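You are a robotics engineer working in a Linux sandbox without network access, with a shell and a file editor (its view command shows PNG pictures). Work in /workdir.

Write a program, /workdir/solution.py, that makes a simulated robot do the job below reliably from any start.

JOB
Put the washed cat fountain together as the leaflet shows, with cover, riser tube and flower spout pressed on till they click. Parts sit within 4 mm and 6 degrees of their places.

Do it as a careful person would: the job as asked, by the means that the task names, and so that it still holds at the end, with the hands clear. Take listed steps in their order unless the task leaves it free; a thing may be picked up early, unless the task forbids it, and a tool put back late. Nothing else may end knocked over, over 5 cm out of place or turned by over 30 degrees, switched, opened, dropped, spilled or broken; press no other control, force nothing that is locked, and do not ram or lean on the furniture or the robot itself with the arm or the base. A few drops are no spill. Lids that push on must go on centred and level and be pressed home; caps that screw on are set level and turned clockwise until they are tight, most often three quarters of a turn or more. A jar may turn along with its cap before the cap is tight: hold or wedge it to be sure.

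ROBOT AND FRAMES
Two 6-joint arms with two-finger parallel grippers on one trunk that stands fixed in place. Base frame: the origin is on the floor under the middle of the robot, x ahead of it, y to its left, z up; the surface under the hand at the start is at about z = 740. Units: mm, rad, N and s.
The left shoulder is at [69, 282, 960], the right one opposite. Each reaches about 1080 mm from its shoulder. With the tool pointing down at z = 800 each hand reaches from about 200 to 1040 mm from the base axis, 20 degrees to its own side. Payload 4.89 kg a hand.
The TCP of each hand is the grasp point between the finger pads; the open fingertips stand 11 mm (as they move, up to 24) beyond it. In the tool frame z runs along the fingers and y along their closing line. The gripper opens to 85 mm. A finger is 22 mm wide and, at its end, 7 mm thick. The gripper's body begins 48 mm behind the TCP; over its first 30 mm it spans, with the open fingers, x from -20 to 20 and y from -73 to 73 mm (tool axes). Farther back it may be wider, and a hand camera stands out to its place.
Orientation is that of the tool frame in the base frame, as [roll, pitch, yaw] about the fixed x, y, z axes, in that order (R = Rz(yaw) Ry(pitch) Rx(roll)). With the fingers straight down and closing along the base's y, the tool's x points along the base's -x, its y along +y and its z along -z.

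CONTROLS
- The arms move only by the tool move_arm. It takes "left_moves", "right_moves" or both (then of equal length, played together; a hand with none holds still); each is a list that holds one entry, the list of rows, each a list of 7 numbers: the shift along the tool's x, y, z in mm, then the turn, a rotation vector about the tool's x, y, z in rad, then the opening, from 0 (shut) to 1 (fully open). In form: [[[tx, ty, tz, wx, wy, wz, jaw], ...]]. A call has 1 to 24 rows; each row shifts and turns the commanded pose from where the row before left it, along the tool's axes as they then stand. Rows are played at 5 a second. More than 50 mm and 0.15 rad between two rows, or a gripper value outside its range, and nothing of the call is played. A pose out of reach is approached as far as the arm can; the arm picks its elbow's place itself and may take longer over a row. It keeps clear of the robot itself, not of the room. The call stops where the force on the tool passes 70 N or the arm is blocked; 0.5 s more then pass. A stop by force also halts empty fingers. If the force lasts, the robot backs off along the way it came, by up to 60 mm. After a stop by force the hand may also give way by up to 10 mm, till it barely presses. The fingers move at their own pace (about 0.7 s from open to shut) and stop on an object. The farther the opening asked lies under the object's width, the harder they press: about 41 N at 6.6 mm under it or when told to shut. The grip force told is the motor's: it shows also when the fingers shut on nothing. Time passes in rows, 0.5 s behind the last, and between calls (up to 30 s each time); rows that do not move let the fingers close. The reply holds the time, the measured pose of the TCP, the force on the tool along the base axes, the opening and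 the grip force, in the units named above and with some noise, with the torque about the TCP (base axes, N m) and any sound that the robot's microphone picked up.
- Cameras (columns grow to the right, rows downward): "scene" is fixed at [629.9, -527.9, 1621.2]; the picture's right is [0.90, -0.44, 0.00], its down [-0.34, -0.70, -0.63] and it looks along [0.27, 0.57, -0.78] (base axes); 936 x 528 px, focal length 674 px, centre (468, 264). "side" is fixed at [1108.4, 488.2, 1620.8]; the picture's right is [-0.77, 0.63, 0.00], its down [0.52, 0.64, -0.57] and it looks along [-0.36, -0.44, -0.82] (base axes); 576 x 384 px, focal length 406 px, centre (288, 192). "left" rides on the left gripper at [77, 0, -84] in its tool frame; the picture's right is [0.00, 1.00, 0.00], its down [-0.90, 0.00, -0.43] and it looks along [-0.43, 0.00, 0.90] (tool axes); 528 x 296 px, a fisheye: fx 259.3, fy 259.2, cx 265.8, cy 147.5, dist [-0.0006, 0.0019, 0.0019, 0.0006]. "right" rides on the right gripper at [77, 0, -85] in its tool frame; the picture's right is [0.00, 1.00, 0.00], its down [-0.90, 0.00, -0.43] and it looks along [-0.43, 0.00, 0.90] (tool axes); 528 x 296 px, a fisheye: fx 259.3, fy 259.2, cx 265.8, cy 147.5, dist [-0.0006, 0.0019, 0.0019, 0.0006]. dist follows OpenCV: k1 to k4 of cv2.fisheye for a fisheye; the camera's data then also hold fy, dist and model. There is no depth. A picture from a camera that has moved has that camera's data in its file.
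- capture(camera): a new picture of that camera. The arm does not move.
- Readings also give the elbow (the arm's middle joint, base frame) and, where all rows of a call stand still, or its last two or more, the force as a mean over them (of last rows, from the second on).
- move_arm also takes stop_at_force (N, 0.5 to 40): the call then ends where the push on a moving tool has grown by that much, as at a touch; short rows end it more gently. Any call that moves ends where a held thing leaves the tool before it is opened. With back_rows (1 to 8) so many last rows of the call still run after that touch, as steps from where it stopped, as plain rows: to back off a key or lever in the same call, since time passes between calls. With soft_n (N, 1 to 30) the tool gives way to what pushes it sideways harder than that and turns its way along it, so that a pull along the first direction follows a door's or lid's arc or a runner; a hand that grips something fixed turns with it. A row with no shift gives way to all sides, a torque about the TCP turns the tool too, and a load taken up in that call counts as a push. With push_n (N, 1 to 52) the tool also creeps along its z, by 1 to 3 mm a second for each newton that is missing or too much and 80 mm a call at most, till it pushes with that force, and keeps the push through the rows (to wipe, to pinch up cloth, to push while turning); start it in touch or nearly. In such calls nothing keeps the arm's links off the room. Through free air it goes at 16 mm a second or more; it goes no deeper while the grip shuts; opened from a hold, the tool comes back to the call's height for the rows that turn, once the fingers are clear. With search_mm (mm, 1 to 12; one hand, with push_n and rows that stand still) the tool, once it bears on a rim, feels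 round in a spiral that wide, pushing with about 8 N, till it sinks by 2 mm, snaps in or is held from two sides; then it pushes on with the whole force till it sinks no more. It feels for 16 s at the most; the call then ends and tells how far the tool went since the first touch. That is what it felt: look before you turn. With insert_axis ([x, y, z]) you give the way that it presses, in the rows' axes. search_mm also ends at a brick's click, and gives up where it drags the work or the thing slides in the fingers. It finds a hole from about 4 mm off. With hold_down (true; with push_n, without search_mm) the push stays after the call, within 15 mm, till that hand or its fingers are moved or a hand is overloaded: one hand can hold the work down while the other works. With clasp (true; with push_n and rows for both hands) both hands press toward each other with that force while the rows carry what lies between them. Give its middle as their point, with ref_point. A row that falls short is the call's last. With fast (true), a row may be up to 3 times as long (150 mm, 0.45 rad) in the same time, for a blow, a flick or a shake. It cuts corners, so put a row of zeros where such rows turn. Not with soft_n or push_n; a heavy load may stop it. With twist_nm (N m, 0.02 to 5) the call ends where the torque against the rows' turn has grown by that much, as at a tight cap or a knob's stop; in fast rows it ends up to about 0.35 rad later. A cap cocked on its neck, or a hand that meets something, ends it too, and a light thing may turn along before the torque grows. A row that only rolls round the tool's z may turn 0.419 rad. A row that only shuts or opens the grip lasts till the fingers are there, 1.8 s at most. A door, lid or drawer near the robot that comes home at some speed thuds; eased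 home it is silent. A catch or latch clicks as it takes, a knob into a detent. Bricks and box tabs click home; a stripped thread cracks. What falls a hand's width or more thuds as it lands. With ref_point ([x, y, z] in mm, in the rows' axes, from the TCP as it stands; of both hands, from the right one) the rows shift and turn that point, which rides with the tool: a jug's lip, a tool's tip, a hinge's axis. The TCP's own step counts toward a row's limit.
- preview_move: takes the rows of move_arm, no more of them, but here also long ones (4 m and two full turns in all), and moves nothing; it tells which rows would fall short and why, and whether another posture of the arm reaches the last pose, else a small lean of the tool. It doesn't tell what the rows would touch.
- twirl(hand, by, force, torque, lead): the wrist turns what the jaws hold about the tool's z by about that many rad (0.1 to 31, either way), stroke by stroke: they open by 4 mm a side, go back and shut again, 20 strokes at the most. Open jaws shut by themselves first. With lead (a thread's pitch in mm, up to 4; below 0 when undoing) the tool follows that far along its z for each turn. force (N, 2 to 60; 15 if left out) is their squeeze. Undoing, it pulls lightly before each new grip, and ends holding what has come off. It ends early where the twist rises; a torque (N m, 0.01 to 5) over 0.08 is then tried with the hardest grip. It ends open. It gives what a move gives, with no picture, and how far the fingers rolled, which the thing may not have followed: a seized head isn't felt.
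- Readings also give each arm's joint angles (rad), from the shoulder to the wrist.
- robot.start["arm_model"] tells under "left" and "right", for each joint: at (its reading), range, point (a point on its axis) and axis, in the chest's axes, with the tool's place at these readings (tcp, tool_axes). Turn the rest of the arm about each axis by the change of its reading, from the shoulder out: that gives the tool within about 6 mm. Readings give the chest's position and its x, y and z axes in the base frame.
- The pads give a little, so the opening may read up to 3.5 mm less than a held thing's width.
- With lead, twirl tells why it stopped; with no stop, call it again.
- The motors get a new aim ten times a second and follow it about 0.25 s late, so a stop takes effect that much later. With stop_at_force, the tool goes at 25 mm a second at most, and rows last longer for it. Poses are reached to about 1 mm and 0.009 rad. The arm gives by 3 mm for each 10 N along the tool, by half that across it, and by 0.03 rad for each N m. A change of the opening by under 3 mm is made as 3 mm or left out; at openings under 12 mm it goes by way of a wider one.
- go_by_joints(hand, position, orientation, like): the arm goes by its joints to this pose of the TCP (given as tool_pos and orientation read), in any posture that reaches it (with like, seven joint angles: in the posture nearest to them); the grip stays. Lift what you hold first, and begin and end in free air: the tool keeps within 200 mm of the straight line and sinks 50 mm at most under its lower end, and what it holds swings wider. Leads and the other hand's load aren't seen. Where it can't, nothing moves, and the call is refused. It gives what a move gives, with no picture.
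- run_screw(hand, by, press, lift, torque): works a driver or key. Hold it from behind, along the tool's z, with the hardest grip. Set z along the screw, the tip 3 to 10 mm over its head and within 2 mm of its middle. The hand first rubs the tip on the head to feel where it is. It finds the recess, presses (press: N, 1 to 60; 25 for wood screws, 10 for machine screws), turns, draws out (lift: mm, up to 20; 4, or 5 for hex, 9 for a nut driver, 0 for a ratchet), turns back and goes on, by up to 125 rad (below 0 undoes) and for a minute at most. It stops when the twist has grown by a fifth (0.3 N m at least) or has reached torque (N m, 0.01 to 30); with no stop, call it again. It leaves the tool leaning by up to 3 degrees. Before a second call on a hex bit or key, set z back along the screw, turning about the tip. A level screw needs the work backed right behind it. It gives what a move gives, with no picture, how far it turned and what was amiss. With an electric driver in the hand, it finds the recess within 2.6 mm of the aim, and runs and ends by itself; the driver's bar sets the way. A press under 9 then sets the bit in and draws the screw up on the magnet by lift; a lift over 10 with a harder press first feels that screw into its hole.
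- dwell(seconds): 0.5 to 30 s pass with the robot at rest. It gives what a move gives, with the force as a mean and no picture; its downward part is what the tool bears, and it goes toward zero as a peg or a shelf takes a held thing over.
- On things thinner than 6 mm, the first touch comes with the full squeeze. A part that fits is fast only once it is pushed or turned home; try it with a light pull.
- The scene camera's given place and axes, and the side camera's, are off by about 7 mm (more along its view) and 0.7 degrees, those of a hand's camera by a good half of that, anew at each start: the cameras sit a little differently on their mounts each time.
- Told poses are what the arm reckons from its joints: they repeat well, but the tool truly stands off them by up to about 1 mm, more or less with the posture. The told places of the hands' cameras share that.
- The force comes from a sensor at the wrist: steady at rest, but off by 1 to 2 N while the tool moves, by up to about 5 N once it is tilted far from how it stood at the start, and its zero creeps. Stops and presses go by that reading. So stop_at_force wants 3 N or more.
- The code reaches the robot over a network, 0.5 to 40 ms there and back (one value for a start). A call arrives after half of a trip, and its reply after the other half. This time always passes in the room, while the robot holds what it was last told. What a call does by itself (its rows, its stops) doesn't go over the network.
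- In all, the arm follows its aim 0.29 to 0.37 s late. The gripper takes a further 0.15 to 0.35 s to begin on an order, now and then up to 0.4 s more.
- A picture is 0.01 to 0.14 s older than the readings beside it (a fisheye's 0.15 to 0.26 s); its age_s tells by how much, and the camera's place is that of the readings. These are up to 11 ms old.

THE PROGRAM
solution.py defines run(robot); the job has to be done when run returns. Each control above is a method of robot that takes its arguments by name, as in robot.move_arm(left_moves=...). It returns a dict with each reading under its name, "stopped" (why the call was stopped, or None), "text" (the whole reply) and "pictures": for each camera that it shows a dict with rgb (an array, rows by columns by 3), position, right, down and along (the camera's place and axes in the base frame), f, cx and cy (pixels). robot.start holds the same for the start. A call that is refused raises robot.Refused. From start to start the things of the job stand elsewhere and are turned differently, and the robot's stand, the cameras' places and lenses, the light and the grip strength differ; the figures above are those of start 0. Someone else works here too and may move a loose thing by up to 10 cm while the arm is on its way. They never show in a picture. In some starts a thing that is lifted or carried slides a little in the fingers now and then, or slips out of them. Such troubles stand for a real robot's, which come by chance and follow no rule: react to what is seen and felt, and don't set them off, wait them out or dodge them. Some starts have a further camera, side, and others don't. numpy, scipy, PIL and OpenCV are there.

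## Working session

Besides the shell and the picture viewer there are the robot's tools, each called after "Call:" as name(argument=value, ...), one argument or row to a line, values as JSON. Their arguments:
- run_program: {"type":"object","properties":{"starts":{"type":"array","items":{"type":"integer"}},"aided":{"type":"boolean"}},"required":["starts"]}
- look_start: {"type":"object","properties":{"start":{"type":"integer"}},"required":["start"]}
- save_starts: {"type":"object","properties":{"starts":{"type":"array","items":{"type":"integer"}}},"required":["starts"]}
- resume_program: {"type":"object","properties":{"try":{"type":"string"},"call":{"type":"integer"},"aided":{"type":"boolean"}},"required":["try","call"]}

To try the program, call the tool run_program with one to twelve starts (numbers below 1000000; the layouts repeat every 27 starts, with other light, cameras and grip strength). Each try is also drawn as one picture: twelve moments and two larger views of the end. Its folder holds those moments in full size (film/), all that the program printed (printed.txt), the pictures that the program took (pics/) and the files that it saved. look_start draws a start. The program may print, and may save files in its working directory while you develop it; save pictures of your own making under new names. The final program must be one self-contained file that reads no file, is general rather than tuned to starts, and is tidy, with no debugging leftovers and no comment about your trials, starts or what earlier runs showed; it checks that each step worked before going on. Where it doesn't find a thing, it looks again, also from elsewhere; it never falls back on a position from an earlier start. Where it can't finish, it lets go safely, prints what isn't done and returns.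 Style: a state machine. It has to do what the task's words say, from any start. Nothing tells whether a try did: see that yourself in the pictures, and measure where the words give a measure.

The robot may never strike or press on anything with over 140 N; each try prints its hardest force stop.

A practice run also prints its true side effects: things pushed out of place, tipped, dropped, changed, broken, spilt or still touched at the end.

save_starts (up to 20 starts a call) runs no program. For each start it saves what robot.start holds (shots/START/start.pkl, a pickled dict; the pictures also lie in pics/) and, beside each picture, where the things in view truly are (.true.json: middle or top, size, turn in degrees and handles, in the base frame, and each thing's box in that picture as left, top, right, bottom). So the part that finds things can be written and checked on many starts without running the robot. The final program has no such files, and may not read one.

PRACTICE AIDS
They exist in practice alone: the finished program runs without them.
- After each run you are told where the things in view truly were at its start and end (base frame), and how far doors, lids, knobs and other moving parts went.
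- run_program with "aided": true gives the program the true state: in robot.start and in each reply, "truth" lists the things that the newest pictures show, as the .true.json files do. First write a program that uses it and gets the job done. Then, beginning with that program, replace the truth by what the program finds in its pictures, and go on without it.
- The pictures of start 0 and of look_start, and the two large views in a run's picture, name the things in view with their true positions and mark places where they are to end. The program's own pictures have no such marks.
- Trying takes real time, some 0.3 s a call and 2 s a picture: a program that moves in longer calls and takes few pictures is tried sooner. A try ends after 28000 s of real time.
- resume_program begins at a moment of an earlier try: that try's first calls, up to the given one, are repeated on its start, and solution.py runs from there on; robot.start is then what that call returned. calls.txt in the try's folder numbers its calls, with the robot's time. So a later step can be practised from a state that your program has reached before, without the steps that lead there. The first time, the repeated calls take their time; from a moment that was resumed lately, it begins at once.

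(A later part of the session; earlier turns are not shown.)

```bash
cd /workdir/dev; cat p6_hand.py p7_plan.py
```

```text
# --------------------------------------------------------------------------
# Hands. A stance is (x, y, z, yaw, pitch) of the tool; see attitude().
# --------------------------------------------------------------------------

class Setback(Exception):
    """A step did not go as planned."""


def tool_poses(stances):
    return stances[..., :3], attitude(stances[..., 3], stances[..., 4])


def stances_of(p, R):
    """The stances nearest to some tool poses."""
    yaw = bearing(R[..., 1]) - 90
    ahead = np.sum(turn(Z, yaw)[..., 0] * R[..., 2], -1)
    return np.concatenate([p, np.stack([yaw, np.degrees(np.arctan2(ahead, -R[..., 2, 2]))], -1)], -1)


def raised(stances, by):
    return stances + np.array([0, 0, by, 0, 0])


def in_steps(waypoints, stride, swing):
    """Stances along a path, at most stride mm and swing degrees apart."""
    steps = [np.zeros((0, 5))]
    for a, b in zip(waypoints, waypoints[1:]):
        count = math.ceil(max(np.linalg.norm(b[:3] - a[:3]) / stride, np.linalg.norm(b[3:] - a[3:]) / swing, 1))
        steps.append(np.linspace(a, b, count + 1)[1:])
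    return np.vstack(steps)


@dataclass
class Load:
    """A part between the fingers, with its pose in the tool's axes."""
    part: Part
    pose: Pose
    width: float
    misses: int = 0         # how often something has gone wrong with this hold

    def spheres(self):
        shape = self.part.shape
        cell = shape.radius / 6
        cloud = shape.middle + cell * (np.indices((13, 13, 13)).reshape(3, -1).T - 6)
        cloud = cloud[shape.distance(cloud) < 0.6 * cell]
        return np.c_[self.pose.apply(cloud), np.full(len(cloud), 0.3 * cell)]


class Hand:
    """One arm with its gripper and its camera."""

    def __init__(self, robot, side):
        self.robot, self.side = robot, side
        self.linkage = Linkage(robot.start["arm_model"][side], np.array(robot.start["chest position"]))
        self.outward = np.sign(self.linkage.shoulder[1])
        self.mount = Mount()
        self.opening = FULL_OPENING
        self.load = None
        self.heard_click = False
        self.read(robot.start)
        self.idle_force = self.upward_force

    def read(self, reply):
        self.pose = Pose(reply[self.side + "_tool_pos"],
                         Rotation.from_euler("xyz", reply[self.side + "_orientation"]).as_matrix())
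        self.width = reply[self.side + "_width"]
        self.upward_force = reply[self.side + "_contact_force"][2]
        self.heard_click |= any(word in str(reply.get("heard")) for word in ("snap", "click"))

    @property
    def stance(self):
        return self.unwound(stances_of(self.pose.p, self.pose.R))

    def unwound(self, stance):
        """The same stance with its yaw counted the way the wrist rolls."""
        roll = self.linkage.solve(*tool_poses(stance[None]))[1][0]
        near = bearing(stance[:2] - self.linkage.shoulder[:2]) - roll
        return np.r_[stance[:3], near + wrap(stance[3] - near), stance[4]]

    def slack(self, stances):
        """How far (mm or degrees) the stances stay inside the arm's reach and the wrist's roll."""
        reach, roll, _ = self.linkage.solve(*tool_poses(stances))
        return np.minimum(reach, self.linkage.roll_limit - np.abs(roll)) - 8

    def spheres(self, stances, opening, load=None):
        """Spheres over the arm, the hand and a load, the bulkier ones with a margin."""
        p, R = tool_poses(stances)
        riding = [finger_spheres(opening), BODY_SPHERES + (0, 0, 0, 3)] + ([load.spheres()] if load else [])
        return np.concatenate([carried(np.vstack(riding), p, R), self.linkage.body(p, R) + (0, 0, 0, 12)], 1)

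    def send(self, rows, **options):
        """Play rows of (shift, turn) at the present opening; tells whether something ended them early."""
        rows = [[*map(float, row), self.opening / FULL_OPENING] for row in rows]
        for first in range(0, len(rows), 24):
            reply = self.robot.move_arm(**{self.side + "_moves": [rows[first:first + 24]]}, **options)
            self.read(reply)
            if self.load and self.width < self.load.width - 6:
                raise Setback(f"the {self.load.part.name} left the fingers")
            if reply["stopped"]:
                return True
        return False

    def rows_to(self, waypoints, stride, swing):
        rows, before = [], self.pose
        for p, R in zip(*tool_poses(in_steps([self.stance, *waypoints], stride, swing))):
            rows.append(np.r_[before.local(p), Rotation.from_matrix(before.R.T @ R).as_rotvec()])
            before = Pose(p, R)
        return rows

    def move(self, *waypoints):
        """Go through free air and come to rest."""
        stride, swing = (28, 6) if self.load else (42, 8)
        stopped = self.send(self.rows_to(waypoints, stride, swing) + [np.zeros(6)] * 2)
        if stopped or np.linalg.norm(self.pose.p - waypoints[-1][:3]) > 15:
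            raise Setback(f"the {self.side} arm was held up on its way")

    def feel(self, stance, force=5.0):
        """Go slowly to a stance, or till the hand touches something; tells whether it did."""
        self.idle_force = self.upward_force
        return self.send(self.rows_to([stance], 4.5, 2), stop_at_force=force)

    def push_down(self, force, rows=6, **options):
        """Press with a force over what the wrist read before it last felt its way."""
        return self.send([np.zeros(6)] * rows, push_n=float(np.clip(force + self.idle_force, 1, 52)),
                         insert_axis=[float(v) for v in -self.pose.R[2]], **options)

    def feel_for_hole(self):
        """Rub the held part round on what it bears on; tells whether it sank in or is held from two sides."""
        return self.push_down(10, search_mm=5)

    def ease_off(self):
        self.push_down(1.5, rows=5)

    def wait(self):
        self.send([np.zeros(6)] * 2)

    def set_fingers(self, opening):
        self.opening = float(np.clip(opening, 0, FULL_OPENING))
        self.wait()

    def look(self):
        picture = self.robot.capture(camera=self.side)["pictures"][self.side]
        own = np.vstack([finger_spheres(self.width), PALM_SPHERES])
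        load = (self.load.part.shape, self.pose @ self.load.pose) if self.load else None
        return View(picture, self.mount, carried(own, self.pose.p[None], self.pose.R[None])[0], load)

    def measure_load(self, view):
        """Correct how the held part sits between the fingers, where it may have sunk or swung."""
        load, views, axes = self.load, [view.without_load()], self.pose.R
        shape, pose, hinge = load.part.shape, self.pose @ load.pose, axes[:, 1]
        match = fit(shape, pose, views, (0.7, 0.4, 0.7, 0.4, 2, 2), axes, reaches=(4, 3, 2))
        pads = self.pose.apply(0.6 * tip_reach(load.width) * Z)
        guesses = [Pose(pads - sunk * Z, turn(hinge, swing)) @ Pose(-pads) @ pose
                   for swing in (0, -7, 7, -15, 15) for sunk in (-6, -2, 2, 6, 10)]
        guess = search(shape, guesses, views, square_of_shifts(2, 0.5, np.cross(hinge, Z), Z))[0][1]
        slid = fit(shape, guess, views, (0.7, 0.4, 0.7, 0.4, 3, 2), axes, reaches=(4, 3, 2))
        if slid.score > match.score + 0.05 and slid.evidence > match.evidence + 5:
            match = slid
        if match.score > 0.6 * load.part.likely:
            load.pose = self.pose.inverse() @ match.pose
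        return match.score > 0.6 * load.part.likely


# --------------------------------------------------------------------------
# Planning
# --------------------------------------------------------------------------

HOVER = 80.0                            # how far over its goal a hand stops to look
STEEPEST = 76.0                         # the most that a hand pitches
PITCHES = np.arange(-180, 180, 7.5)     # of the hand against a part's axis
DEPTHS = np.arange(7.5, -2, -1.5)       # how far the fingertips may pass the held place


def stance_costs(hand, stances, openings, world, things, hover=HOVER, load=None, least=1.0):
    """How awkward each stance is; infinite where the arm can't take it, with the least gap, or hover over it."""
    slack = np.minimum(hand.slack(stances), hand.slack(raised(stances, hover)))
    costs = (stances[:, 4] / 40) ** 2 + np.clip(1 - slack / 40, 0, None) ** 2
    costs += 0.1 * np.abs(wrap(stances[:, 3] - hand.stance[3])) / 90
    for other in world.trouble:
        costs += 3 * np.exp(-np.linalg.norm(stances[:, :3] - other[:3], axis=1) / 30 - 2 * novelty(stances, [other]))
    good = np.flatnonzero((slack > 0) & (np.abs(stances[:, 4]) <= STEEPEST))
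    room = np.full(len(stances), np.inf)
    for opening in openings:
        spheres = hand.spheres(stances[good], opening, load)
        above = world.headroom(spheres) > least
        good = good[above]
        room[good] = np.minimum(room[good], clearance(spheres[above], things, 8.0))
        good = good[room[good] > least]
    result = np.full(len(stances), np.inf)
    result[good] = costs[good] + 1.5 * (1 - room[good] / 8) ** 2
    return result


def route(hand, goal, world):
    """Waypoints of the lowest clear way to a stance."""
    start, goal = hand.stance, hand.unwound(goal)

    def gaps(stances):
        spheres = hand.spheres(stances, max(hand.opening, hand.width), hand.load)
        return np.minimum(clearance(spheres, world.obstacles()), world.headroom(spheres))

    needed = min(12.0, gaps(np.array([start, goal])).min() - 1)
    for height in (0, *np.arange(max(start[2], goal[2]), 1140, 30)):
        for pull in (0, 0.08, 0.2):
            over = [np.r_[s[:2] + pull * (hand.linkage.shoulder[:2] - s[:2]), max(s[2], height), s[3:]]
                    for s in (start, goal)]
            waypoints = [s for s, end in zip(over, (start, goal)) if np.abs(s - end).max() > 1] + [goal]
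            steps = in_steps([start, *waypoints], 12, 4)
            rolls = hand.linkage.solve(*tool_poses(np.vstack([start, steps])))[1]
            if hand.slack(steps).min() > -6 and np.abs(np.diff(rolls)).max() < 40 and gaps(steps).min() > needed:
                return waypoints
    raise Setback(f"the {hand.side} arm has no clear way")


def viewpoints(hand, target, distance, world):
    """Stances from which the hand's camera looks at a point, with their costs."""
    yaws, pitches = (a.ravel() for a in np.meshgrid(np.arange(-180, 180, 15.0), (-30, -15, 0, 15, 30.0)))
    stances = np.c_[target - attitude(yaws, pitches) @ (CAMERA_AT + distance * CAMERA_AIM), yaws, pitches]
    costs = stance_costs(hand, stances, (FULL_OPENING,), world, world.obstacles(), hover=0)
    spheres = hand.spheres(stances, FULL_OPENING)
    costs[(spheres[..., 2].min(1) < TABLE_Z + 90) | (clearance(spheres, world.obstacles()) < 20)] = np.inf
    return stances, costs


def novelty(stances, earlier):
    """How far (rad) each stance is turned from the nearest of some earlier ones, up to 1.5."""
    result = np.full(len(stances), 1.5)
    for other in earlier:
        result = np.minimum(result, Rotation.from_matrix(attitude(*other[3:]).T @ tool_poses(stances)[1]).magnitude())
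    return result


def pressing_stance(hand, part, world):
    """A stance with the shut fingertips on the top of a part."""
    yaws, pitches = (a.ravel() for a in np.meshgrid(np.arange(-180, 180, 15.0), np.arange(-30, 31, 7.5)))
    tips = np.c_[7 * np.sign(pitches), 0 * yaws, np.full(len(yaws), tip_reach(0))]
    top = world.poses[part].p + part.shape.height * Z
    stances = np.c_[top - np.einsum("nij,nj->ni", attitude(yaws, pitches), tips), yaws, pitches]
    costs = stance_costs(hand, stances, (0,), world, world.obstacles(without=part), hover=45) + np.abs(pitches) / 15
    if not np.isfinite(costs.min()):
        raise Setback(f"the {part.name} can't be reached for pressing")
    return hand.unwound(stances[costs.argmin()])


@dataclass
class Plan:
    """How a part is taken, and where to. The grasp is (height, width, yaw, pitch, depth, roll) on the part."""
    hand: Hand
    grasp: np.ndarray
    opening: float
    goal: Pose
    cost: float


def grasp_stances(pose, grasps):
    """The stances that hold a placed part by some grasps, and how far their closing lines are off level."""
    height, width, yaw, pitch, depth, roll = np.moveaxis(grasps, -1, 0)
    R = pose.R @ attitude(yaw, pitch) @ turn(Z, roll)
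    p = pose.p + height[..., None] * pose.axis + (depth - tip_reach(width))[..., None] * R[..., 2]
    return stances_of(p, R), np.abs(R[..., 2, 1])


def squeezed(pose, grasp):
    """A part's pose in the tool's axes once the pads have centred and squared it."""
    height, _, yaw, pitch, _, roll = grasp
    closing, point = pose.R @ attitude(yaw, pitch) @ turn(Z, roll) @ Y, pose.apply(height * Z)
    return Pose(point * (1, 0, 1), Rotation.from_rotvec(np.cross(closing, Y)).as_matrix()) @ Pose(-point) @ pose


def best_yaws(hand, part, pose, grip, play, world, turned_freely):
    """For each pitch and depth of a grip on a placed part: the least cost and its grasp."""
    if 10 < pose.tilt < 170 and not (part.period or grip.roll):
        yaws = bearing(pose.R[2]) + np.array([0, 180])
    else:
        yaws = grip.yaw + np.arange(0, 360, 15 if turned_freely or not part.period else part.period)
    grid = np.broadcast_arrays(grip.height, grip.width, yaws[:, None, None], PITCHES[:, None], DEPTHS, grip.roll)
    grasps = np.stack(grid, -1).reshape(-1, len(grid))
    stances, slope = grasp_stances(pose, grasps)
    square = np.abs(grasps[:, 3]) == 90 if grip.roll else True
    good = np.flatnonzero(square & (slope < 0.3) & (np.abs(stances[:, 4]) <= STEEPEST))
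    costs = np.full(len(grasps), np.inf)
    costs[good] = 30 * slope[good] ** 2 + stance_costs(
        hand, stances[good], (grip.width, grip.width + play), world, world.obstacles(without=part))
    good = np.flatnonzero(np.isfinite(costs))
    own = clearance(hand.spheres(stances[good], grip.width + 13), [(part.shape, pose)], 3.0)
    costs[good[own < 1.5]] = np.inf
    size = len(PITCHES) * len(DEPTHS)
    best = costs.reshape(-1, size).argmin(0) * size + np.arange(size)
    return costs[best], grasps[best]


def plan_move(part, goal, hands, world):
    """The best way to take a part from where it is to another pose, or None."""
    for play in (13.0, 7.0):
        plans = []
        for hand, grip in ((hand, grip) for hand in hands for grip in part.grips):
            taking, grasps = best_yaws(hand, part, world.poses[part], grip, play, world, False)
            if np.isfinite(taking).any():
                leaving, _ = best_yaws(hand, part, goal, grip, 7.0, world, goal.tilt < 10 and not part.keyed)
                costs = taking + leaving + 0.25 * (DEPTHS.max() - grasps[:, 4])
                plans.append(Plan(hand, grasps[costs.argmin()], grip.width + play, goal, costs.min()))
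        best = min(plans, key=lambda plan: plan.cost, default=None)
        if best and np.isfinite(best.cost):
            return best
    return None


def placing_stance(hand, goal, world):
    """The easiest stance that brings the held part, as it sits between the fingers, to a pose; or None."""
    load, part = hand.load, hand.load.part
    free = not part.period or (goal.tilt < 10 and not part.keyed)
    spin = bearing(goal.R.T @ hand.pose.R @ load.pose.R[:, 0]) if free else 0
    R = goal.R @ turn(Z, spin + np.arange(0, 360, 3 if free else part.period)) @ load.pose.R.T
    stances = stances_of(np.zeros((len(R), 3)), R)
    stances[:, :3] = goal.p - tool_poses(stances)[1] @ load.pose.p
    costs = stance_costs(hand, raised(stances, part.drop), (load.width, load.width + 7), world, world.obstacles(),
                         hover=HOVER - 20, least=-1.0)
    costs += np.minimum(np.abs(wrap(stances[:, 3] - hand.stance[3])), 10) / 25
    costs[np.abs(R[:, 2, 1]) > 0.1] = np.inf
    return hand.unwound(stances[costs.argmin()]) if np.isfinite(costs.min()) else None


def spare_poses(part, pose, hands, world):
    """Poses on free places of the board, in easy reach, for putting down a part that now has some pose."""
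    radius = part.shape.radius
    spots = square_of_shifts(330, 22)
    spots = world.board.apply(spots[np.all(np.abs(spots[:, :2]) < BOARD.hull[:, :2].max(0) - 0.7 * radius - 10, 1)])
    probes = np.c_[spots + (BOARD.height + 10) * Z, np.full(len(spots), radius)]
    room = clearance(probes[:, None], world.obstacles(without=part), 45.0)
    shoulders = np.array([hand.linkage.shoulder for hand in hands])
    ways = np.linalg.norm(spots[:, None, :2] - shoulders[:, :2], axis=2)
    costs = np.maximum(ways.min(1), 740) + 0.2 * np.linalg.norm(spots - pose.p, axis=1) - 4 * room
    costs[room < 15] = np.inf
    for _ in range(3):
        k = costs.argmin()
        if np.isfinite(costs[k]):
            inward = bearing(shoulders[ways[k].argmin()] - spots[k])
            for tilt, spin in sorted((UPRIGHT, *part.rests)):
                for yaw in (0, 45, -45, 90, -90) if tilt or part.keyed else [0]:
                    yield resting(part.shape, lying(inward + yaw, tilt, spin), spots[k], TABLE_Z + BOARD.height)
        costs[np.linalg.norm(spots - spots[k], axis=1) < 80] = np.inf


def plan_fitting(part, hands, world):
    return plan_move(part, world.seat(part).shifted(part.drop * Z), hands, world)


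def plan_regrasp(part, hands, world):
    """A move to a spare pose from which the part can be fitted, or that at least turns it up."""
    now, fallback = world.poses[part], None
    for goal in spare_poses(part, now, hands, world):
        if goal.tilt < now.tilt + 20 and (plan := plan_move(part, goal, hands, world)):
            world.poses[part] = goal
            onward = plan_fitting(part, hands, world)
            world.poses[part] = now
            if onward:
                return plan
            if fallback is None and goal.tilt < now.tilt - 20:
                fallback = plan
    return fallback
```

```bash
cd /workdir/dev; cat p8_job.py; cat hooks.py
```

```text
# --------------------------------------------------------------------------
# The job, as a state machine: each state is a method that returns the next
# --------------------------------------------------------------------------

PARKED = np.array([500, 450, 1070, 0, 0.0])
SURVEY = np.array([(620, 400, 1070, 0, 0), (720, 130, 1070, 0, 0), (860, 290, 1060, 0, 10.0)])
CLOSE_UP = 200.0
SETBACKS_A_PART = 7
PRESSES_A_TRY = 3


class GiveUp(Exception):
    """The job can't be finished."""


class Job:
    def __init__(self, robot):
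        self.robot = robot
        self.hands = [Hand(robot, side) for side in ("left", "right")]
        self.hand = self.hands[0]
        self.world = World()
        self.views = []             # pictures in which the parts still being looked for may show
        self.to_do = list(LEAFLET_ORDER)
        self.plan = None
        self.calibrated = self.regrasping = self.clicked = False
        self.presses = self.setbacks = self.detours = 0

    @property
    def part(self):
        return self.to_do[0]

    def run(self):
        state = self.survey
        while state:
            try:
                state = state()
            except (Setback, self.robot.Refused) as setback:
                print(f"{state.__name__}: {setback}")
                self.setbacks += 1
                state = self.recover if self.setbacks <= SETBACKS_A_PART else self.stop
            except GiveUp as reason:
                print(reason)
                state = self.stop

    # ---- moving about ----

    def use(self, hand):
        """Work with one hand, with the other out of the way."""
        if hand is not self.hand:
            self.park(self.hand)
            self.hand = hand
        return hand

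    def park(self, hand):
        self.travel(hand, PARKED * (1, hand.outward, 1, 1, 1))

    def travel(self, hand, stance):
        if self.world.leaflet:
            hand.move(*route(hand, stance, self.world))
        else:
            hand.move(np.r_[hand.stance[:2], stance[2], hand.stance[3:]], hand.unwound(stance))

    def look_at(self, target, distance, unlike=()):
        """A picture of a place, from an easy stance that differs from some earlier ones."""
        options = []
        for hand in (hand for hand in self.hands if not hand.load):
            stances, costs = viewpoints(hand, target, distance, self.world)
            costs += 0.5 * (hand is not self.hand) - novelty(stances, unlike)
            options.append((costs.min(), stances[costs.argmin()], hand))
        cost, stance, hand = min(options, key=lambda option: option[0])
        if np.isfinite(cost):
            self.travel(self.use(hand), stance)
            self.views.append(hand.look())
        return stance

    # ---- getting to know the table ----

    def survey(self):
        """Find the board, the leaflet and the basin from high up."""
        world = self.world
        world.poses.clear()
        for hand in self.hands:
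            self.travel(hand, PARKED * (1, hand.outward, 1, 1, 1))
        for shift in ((0, 0), (-130, 60), (0, 160)):
            for hand in self.hands:
                for stance in SURVEY:
                    self.travel(self.use(hand), (stance + (*shift, 0, 0, 0)) * (1, hand.outward, 1, 1, 1))
                    self.views.append(hand.look())
            if world.lay_out(self.views):
                return self.calibrate
        raise GiveUp("the drying board, the leaflet or the basin was not found")

    def calibrate(self):
        """Learn how each hand's camera sits, from pictures of the basin taken all round."""
        world, from_above = self.world, list(self.views)
        for hand in (self.hand, *(hand for hand in self.hands if hand is not self.hand)):
            self.use(hand)
            taken, views = [], []
            for distance in (300, 210, 300, 210):
                stances, costs = viewpoints(hand, world.poses[BASIN].p + 30 * Z, distance, world)
                costs -= 3 * novelty(stances, taken)
                if np.isfinite(costs.min()):
                    taken.append(stances[costs.argmin()])
                    self.travel(hand, taken[-1])
                    views.append(hand.look())
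            world.poses[BASIN] = fit_mount(hand.mount, views, world).pose
            if not all(world.refit(BASIN, [view]).proves(BASIN) for view in views):
                raise Setback("the basin's pictures don't agree")
            self.views += views
        world.lay_out(from_above)
        if not world.measure_pump_seat(self.views):
            raise Setback("the pump's seat doesn't show in the basin")
        self.calibrated = True
        return self.find

    def find(self):
        """Find every part whose place isn't known, looking from more places while one is missing."""
        world = self.world
        held = self.part if self.plan and self.plan.hand.load else None
        places = [world.last_seen[part].p for part in world.missing() if part in world.last_seen and part is not held]
        places = places[:1] * 3 + list(world.board.apply([(x, y, 0) for x in (-270, 0, 270) for y in (-110, 110)]))
        taken = []
        if self.views:
            world.take_stock(self.views, held)
        while places and set(world.missing()) - {held}:
            taken.append(self.look_at(np.r_[places.pop(0)[:2], TABLE_Z + 30], 280, taken))
            world.take_stock(self.views, held, 1.0 if places else 0.7)
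        self.views = []
        for part in {BASIN, self.part} - {held}:
            if part not in world.poses:
                raise Setback(f"the {part.name} was not found")
        if not held:
            return self.choose
        return self.set_aside if self.regrasping or self.plan.hand.load.misses > 1 else self.carry

    def inspect(self):
        """Look closely, from three sides, at a part that has moved or fallen."""
        part, world = self.part, self.world
        self.detours += 1
        if self.detours > 7:
            raise Setback(f"the {part.name} keeps turning up elsewhere")
        middle = world.poses[part].apply(part.shape.middle)
        world.unsure.discard(part)
        self.views, taken = [], []
        for _ in range(3):
            taken.append(self.look_at(middle, max(CLOSE_UP, 3 * part.shape.radius), taken))
        world.track_fountain(self.views)
        if world.seated(part):
            return self.verify if self.presses <= PRESSES_A_TRY else self.choose
        match = examine_leaning(part, middle[:2], self.views, world)
        if match.proves(part, 0.85):
            world.poses[part] = match.pose
        else:
            world.rule_out(part)
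        return self.choose

    # ---- taking a part ----

    def choose(self):
        """Plan how to fit the next part, or else how to put it down so that it can be."""
        if self.part not in self.world.poses:
            return self.find
        if self.part in self.world.unsure:
            return self.inspect
        self.plan = plan_fitting(self.part, self.hands, self.world)
        self.regrasping = self.plan is None
        if self.regrasping:
            self.plan = plan_regrasp(self.part, self.hands, self.world)
        if self.plan is None:
            raise Setback(f"there is no way to take the {self.part.name}")
        return self.approach

    def picking_stance(self):
        return self.hand.unwound(grasp_stances(self.world.poses[self.part], self.plan.grasp)[0])

    def approach(self):
        """Come down over the part, looking twice, since someone may move it."""
        hand, part, world = self.use(self.plan.hand), self.part, self.world
        hand.opening = self.plan.opening
        self.travel(hand, raised(self.picking_stance(), HOVER))
        views = [hand.look()]
        others_there = self.detours > 2 or world.check_loose_parts(views[0], without=part)
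        self.detours += not others_there
        if world.still_there(part, views) and others_there:
            stance = self.picking_stance()
            tips = carried(finger_spheres(hand.opening), *tool_poses(stance[None]))[..., 2].min()
            if hand.feel(raised(stance, max(world.top(part) + 8 - tips, 20))):
                raise Setback(f"the hand touched something over the {part.name}")
            hand.wait()
            views.append(hand.look())
            if world.still_there(part, views):
                return self.grasp
            hand.move(raised(stance, HOVER))
        self.views = views[-1:]
        return self.find

    def grasp(self):
        hand, part, world = self.hand, self.part, self.world
        stance, width = self.picking_stance(), self.plan.grasp[1]
        hand.move(np.r_[stance[:2], hand.stance[2], stance[3:]])
        if hand.feel(stance) and hand.pose.p[2] > stance[2] + 2:
            raise Setback(f"the fingers met something beside the {part.name}")
        hand.set_fingers(0)
        if not width - 4.5 < hand.width < width + 3.5:
            raise Setback(f"the fingers shut to {hand.width:.0f} mm on the {part.name}")
        hand.load = Load(part, squeezed(hand.pose.inverse() @ world.poses.pop(part), self.plan.grasp), hand.width)
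        self.clicked, self.presses, self.detours = False, 0, 0
        hand.move(raised(hand.stance, HOVER))
        return self.set_aside if self.regrasping else self.carry

    def let_go(self):
        """Open the fingers a little and rise clear of the part."""
        hand = self.hand
        load, hand.load = hand.load, None
        self.world.poses[load.part] = hand.pose @ load.pose
        hand.set_fingers(load.width + 9)
        hand.move(raised(hand.stance, np.clip(self.world.top(load.part) + 60 - hand.pose.p[2], 50, HOVER)))

    def put_down(self, goals):
        """Put the held part down at the first of some poses that the hand can bring it to."""
        hand, world, part = self.hand, self.world, self.hand.load.part
        for goal in goals:
            stance = placing_stance(hand, goal, world)
            if stance is not None:
                self.travel(hand, raised(stance, HOVER - 20))
                hand.move(raised(stance, 25))
                hand.feel(raised(stance, -4), 4.0)
                self.let_go()
                world.poses[part] = goal
                return
        raise GiveUp(f"there is no place to put the {part.name} down")

    def spare_poses(self):
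        return spare_poses(self.hand.load.part, self.hand.pose @ self.hand.load.pose, self.hands, self.world)

    def set_aside(self):
        """Put the held part down on a spare place, to take it anew."""
        self.hand.measure_load(self.hand.look())
        self.put_down(chain([self.plan.goal] * self.regrasping, self.spare_poses()))
        return self.choose

    # ---- fitting it ----

    def carry(self):
        """Bring the part over its place; measure that place and how the part is held."""
        hand, world, part = self.use(self.plan.hand), self.world, self.part
        stance = placing_stance(hand, world.seat(part), world)
        if stance is None:
            return self.set_aside
        hover = raised(stance, world.top(*world.mounted) + 16 - world.seat(part).p[2])
        beside = hover + np.outer((1, -1), np.r_[attitude(*hover[3:])[:, 1] * (part.shape.radius + 22), 0, 0])
        costs = stance_costs(hand, beside, (hand.width,), world, world.obstacles(), hover=0, load=hand.load)
        costs += np.linalg.norm(beside[:, :3] - hand.pose.p, axis=1) / 200
        self.views = []
        for stop in [beside[costs.argmin()], hover] if np.isfinite(costs.min()) else [hover]:
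            self.travel(hand, stop)
            self.views.append(hand.look())
        if not hand.measure_load(self.views[-1]):
            raise Setback(f"the {part.name} doesn't show between the fingers as it was taken")
        if not world.track_fountain(self.views) and self.detours < 2:
            self.detours += 1
            world.lose(BASIN)
            return self.find
        world.measure_base(part, self.views)
        return self.insert

    def insert(self):
        """Lower the part onto its place, feeling for it if it catches on a rim."""
        hand, part = self.hand, self.part
        seat = self.world.seat(part)
        stance = placing_stance(hand, seat, self.world)
        if stance is None:
            return self.set_aside
        hand.heard_click = False
        self.travel(hand, np.r_[stance[:2], hand.stance[2], stance[3:]])
        hand.feel(raised(stance, -3), 4.0)
        hand.push_down(9, rows=9)
        highest = stance[2] + (part.drop + part.lead) / 2 + 0.5
        if hand.pose.p[2] > highest and not hand.heard_click and hand.feel_for_hole():
            highest = stance[2] + part.lead - 1.5
        if hand.pose.p[2] > highest and not hand.heard_click:
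            raise Setback(f"the {part.name} stays {hand.pose.p[2] - stance[2]:.0f} mm over its place")
        hand.ease_off()
        self.clicked = hand.heard_click
        self.let_go()
        self.world.poses[part] = seat
        return self.verify

    def verify(self):
        """See that the part sits in its place, from other sides if need be."""
        part, world = self.part, self.world
        self.views, taken = [self.hand.look()], [self.hand.stance]
        while True:
            basin_there = world.track_fountain(self.views[-1:])
            if world.seen_seated(part, self.views[-1]):
                return self.confirm
            if len(taken) > 2:
                break
            taken.append(self.look_at(world.seat(part).p, CLOSE_UP, taken))
        if not basin_there:
            world.lose(BASIN)
        raise Setback(f"the {part.name} doesn't sit in its place")

    def confirm(self):
        """Tick a seated part off, once it has clicked if it has to."""
        if self.part.clicks and not self.clicked:
            return self.press
        self.world.mount(self.to_do.pop(0))
        self.presses = self.setbacks = self.detours = 0
        self.clicked, self.views = False, []
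        return self.choose if self.to_do else self.stop

    def press(self):
        """Press the part home with the shut fingertips, till it clicks."""
        hand, part = self.hand, self.part
        self.presses += 1
        if self.presses > PRESSES_A_TRY:
            raise Setback(f"the {part.name} doesn't click")
        stance = pressing_stance(hand, part, self.world)
        hand.opening = 0.0
        self.travel(hand, raised(stance, 45))
        hand.move(raised(stance, 8))
        hand.heard_click = False
        if hand.feel(raised(stance, -5)):
            for force in (34, 52):
                if not hand.heard_click:
                    hand.push_down(force, rows=8)
            hand.ease_off()
        self.clicked = hand.heard_click
        hand.move(raised(stance, 45))
        hand.set_fingers(60)
        return self.verify

    # ---- when things go wrong, and at the end ----

    def get_clear(self):
        """Let go of what isn't properly held, and rise."""
        hand = self.hand
        if hand.load and hand.width < hand.load.width - 6:
            self.world.poses[hand.load.part] = hand.pose @ hand.load.pose
            hand.load = None
        elif not hand.load and hand.width > hand.opening + 3:
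            hand.set_fingers(hand.width + 9)
        hand.move(raised(hand.stance, np.clip(TABLE_Z + 180 - hand.pose.p[2], 5, HOVER + 30)))

    def recover(self):
        """Get clear, then take stock again."""
        self.world.trouble.append(self.hand.stance)
        self.get_clear()
        self.views, self.detours = [], 0
        self.world.decoys.clear()
        if self.hand.load:
            self.hand.load.misses += 1
        else:
            self.hand.set_fingers(FULL_OPENING)
            self.world.lose(self.part)
        return self.find if self.calibrated else self.survey

    def stop(self):
        """Leave the hands empty and clear, and tell what isn't done."""
        try:
            self.get_clear()
            for hand in self.hands:
                if hand.load:
                    self.use(hand)
                    self.put_down(self.spare_poses())
            self.park(self.hand)
        except (Setback, GiveUp, self.robot.Refused) as setback:
            print(f"stop: {setback}")
        if self.to_do:
            print("Not fitted: " + ", ".join(part.name for part in self.to_do))
        else:
            print("The fountain is put together.")


def run(robot):
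    Job(robot).run()


# ======== development hooks (not part of the final program) ========
import pickle as _pk, time as _tm
np.set_printoptions(precision=1, suppress=True, linewidth=200)
_TN={BASIN:'fountain basin',PUMP:'fountain pump',IMPELLER:'pump impeller',COVER:'impeller cover',TUBE:'riser tube',DISH:'drinking dish',RING:'carbon filter ring',FLOWER:'flower spout'}
_LOG=open('log.txt','w'); _print=print
def _say(*a,**k): _print(*a,file=_LOG,flush=True)
def print(*a,**k): _print(*a); _say('!!',*a)
class _D: truth={}; t=0; log=[]; npic=0; job=None; t0=_tm.time()
class _Spy:
    def __init__(s,r): s._r=r; s.start=r.start; s.Refused=r.Refused; s._note(r.start)
    def _note(s,o):
        for t in o.get('truth') or []: _D.truth[t['name']]=t
        _D.t=o.get('t',_D.t)
    def move_arm(s,**k):
        side='left' if 'left_moves' in k else 'right'; h=_D.job.hand
        if h.load and _D.drops.get(h.load.part)==_D.state and len(k)==1 and (_D.state=='grasp' or _D.rng.random()<.6 or _D.job.views):
            del _D.drops[h.load.part]; rows=k[side+'_moves'][0]; n=len(rows)-1 if _D.state=='grasp' else _D.rng.integers(1,len(rows))
            s._r.move_arm(**{side+'_moves':[rows[:n][:20]+[[0]*6+[min(1,(h.width+12)/85)]]*2]}); k={side+'_moves':[[[0]*7]*2]}
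            print('TEST: opened on the',h.load.part.name,'in',_D.state)
        o=s._r.move_arm(**k); s._note(o)
        extra={a:b for a,b in k.items() if not a.endswith('moves') and a!='insert_axis'}
        other=[l for l in o['text'].split('\n') if l and not l.startswith(('left_','right_','t:','chest','truth','left joints allow','right joints allow'))]
        if True:
            _say('      move t=%.1f'%o['t'],len(k[side+'_moves'][0]),extra,'p',np.array(o[side+'_tool_pos']),'F',np.array(o[side+'_contact_force']),'w',o[side+'_width'],[l[:60] if 'as much as was asked' in l else l[:250] for l in other])
        return o
    def capture(s,**k):
        o=s._r.capture(**k); s._note(o); _D.npic+=1; return o
def _err(part,pose):
    t=_D.truth.get(_TN[part])
    if not t or pose is None: return ''
    h=pose.apply(part.shape.hull); c=(h.min(0)+h.max(0))/2
    return 'ERR %s tilt %s'%(c-t['centre'],t['tilt'])+(' dyaw %.0f'%wrap(pose.yaw-t['yaw'],part.period) if part.period else '')
def _fmt(part,m):
    return '%s none'%part.name if m.pose is None else '%s %.2f seen %.2f at %s tilt %.1f yaw %.0f %s'%(part.name,m.score,m.seen,m.pose.p,m.pose.tilt,m.pose.yaw,_err(part,m.pose))
_examine=examine
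def examine(part,xy,reach,views,world,*a):
    m=_examine(part,xy,reach,views,world,*a); _say('    examine',[v.n for v in views][-3:],_fmt(part,m))
    _D.log.append(('examine',part.name,np.array(xy),reach,[v.n for v in views],a,m.score,m.pose and (m.pose.p,m.pose.R),{p.name:(q.p,q.R) for p,q in world.poses.items()})); return m
_exl=examine_leaning
def examine_leaning(part,xy,views,world):
    m=_exl(part,xy,views,world); _say('    leaning',[v.n for v in views],_fmt(part,m))
    _D.log.append(('leaning',part.name,np.array(xy),0,[v.n for v in views],(),m.score,m.pose and (m.pose.p,m.pose.R),{p.name:(q.p,q.R) for p,q in world.poses.items()})); return m
_look=Hand.look
_views=[]
def _hl(self):
    v=_look(self); v.n=len(_views)
    _views.append(dict(side=self.side,rgb=v.rgb.astype(np.uint8),told=(v.told.p,v.told.R),focal=v.focal,centre=v.centre,fisheye=v.fisheye,blockers=v.blockers,tool=(self.pose.p,self.pose.R),width=self.width,
        load=self.load and (self.load.part.name,v.load[1].p,v.load[1].R),truth=dict(_D.truth),state=_D.state)); return v
Hand.look=_hl
_ml=Hand.measure_load
def _hml(hand,view):
    b=hand.load.pose; r=_ml(hand,view); n=hand.load.pose
    _say('    in hand',r,'shift',n.p-b.p,'turn',np.degrees(Rotation.from_matrix(n.R@b.R.T).as_rotvec()),_err(hand.load.part,hand.pose@n),'NOMINAL',_err(hand.load.part,hand.pose@b)[4:].split('tilt')[0]); return r
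Hand.measure_load=_hml
_cal=fit_mount
def fit_mount(mount,views,world):
    m=_cal(mount,views,world); _say('    mount',mount.error[:3],np.degrees(mount.error[3:])*10,_fmt(BASIN,m)); return m
_lose=World.lose
def _wl(w,part): _say('    LOSE',part.name); _lose(w,part)
World.lose=_wl
def _wrap(name):
    f=getattr(Job,name)
    def g(self):
        _D.state=name
        _say('%s [%s] t=%.0f real %.0f %s %s'%(name.upper(),self.to_do[0].name if self.to_do else '',_D.t,_tm.time()-_D.t0,self.hand.side,self.hand.stance),flush=True)
        r=f(self)
        if name=='choose' and r.__name__=='approach': _say('    plan',self.plan.hand.side,'grasp',self.plan.grasp,'pick',self.plan.hand.unwound(grasp_stances(self.world.poses[self.part],self.plan.grasp)[0]),'cost %.1f'%self.plan.cost,'REGRASP'*self.regrasping)
        if name=='calibrate':
            for _ in range(globals().get('_SKIP',0)): self.world.poses[self.part]=self.world.seat(self.part); self.world.mount(self.to_do.pop(0))
        if name=='grasp' and self.hand.load: _say('    width',self.hand.load.width)
        return r
    g.__name__=name; setattr(Job,name,g)
for _n in STATES if 'STATES' in globals() else 'survey calibrate find inspect choose approach grasp set_aside carry insert verify confirm press recover stop'.split(): _wrap(_n)
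def run(robot):
    job=_D.job=Job(_Spy(robot)); _D.rng=np.random.default_rng(int(abs(np.sum(robot.start['pictures']['left']['rgb'][::7,::7].astype(int)))))
    states=globals().get('_DROPS',()); kinds=globals().get('_KINDS',LEAFLET_ORDER); _D.drops={kinds[i]:st for i,st in zip(_D.rng.permutation(len(kinds)),states)}
    try: job.run()
    finally:
        w=job.world
        _pk.dump(dict(views=_views[:130],log=_D.log,mounts={h.side:h.mount.error for h in job.hands},board=w.board and (w.board.p,w.board.R),leaflet=w.leaflet and (w.leaflet.p,w.leaflet.R),start={k:v for k,v in robot.start.items() if k!='pictures'}),open('dbg.pkl','wb'))
        _say('END t=%.0f real %.0f pics %d'%(_D.t,_tm.time()-_D.t0,_D.npic))
```

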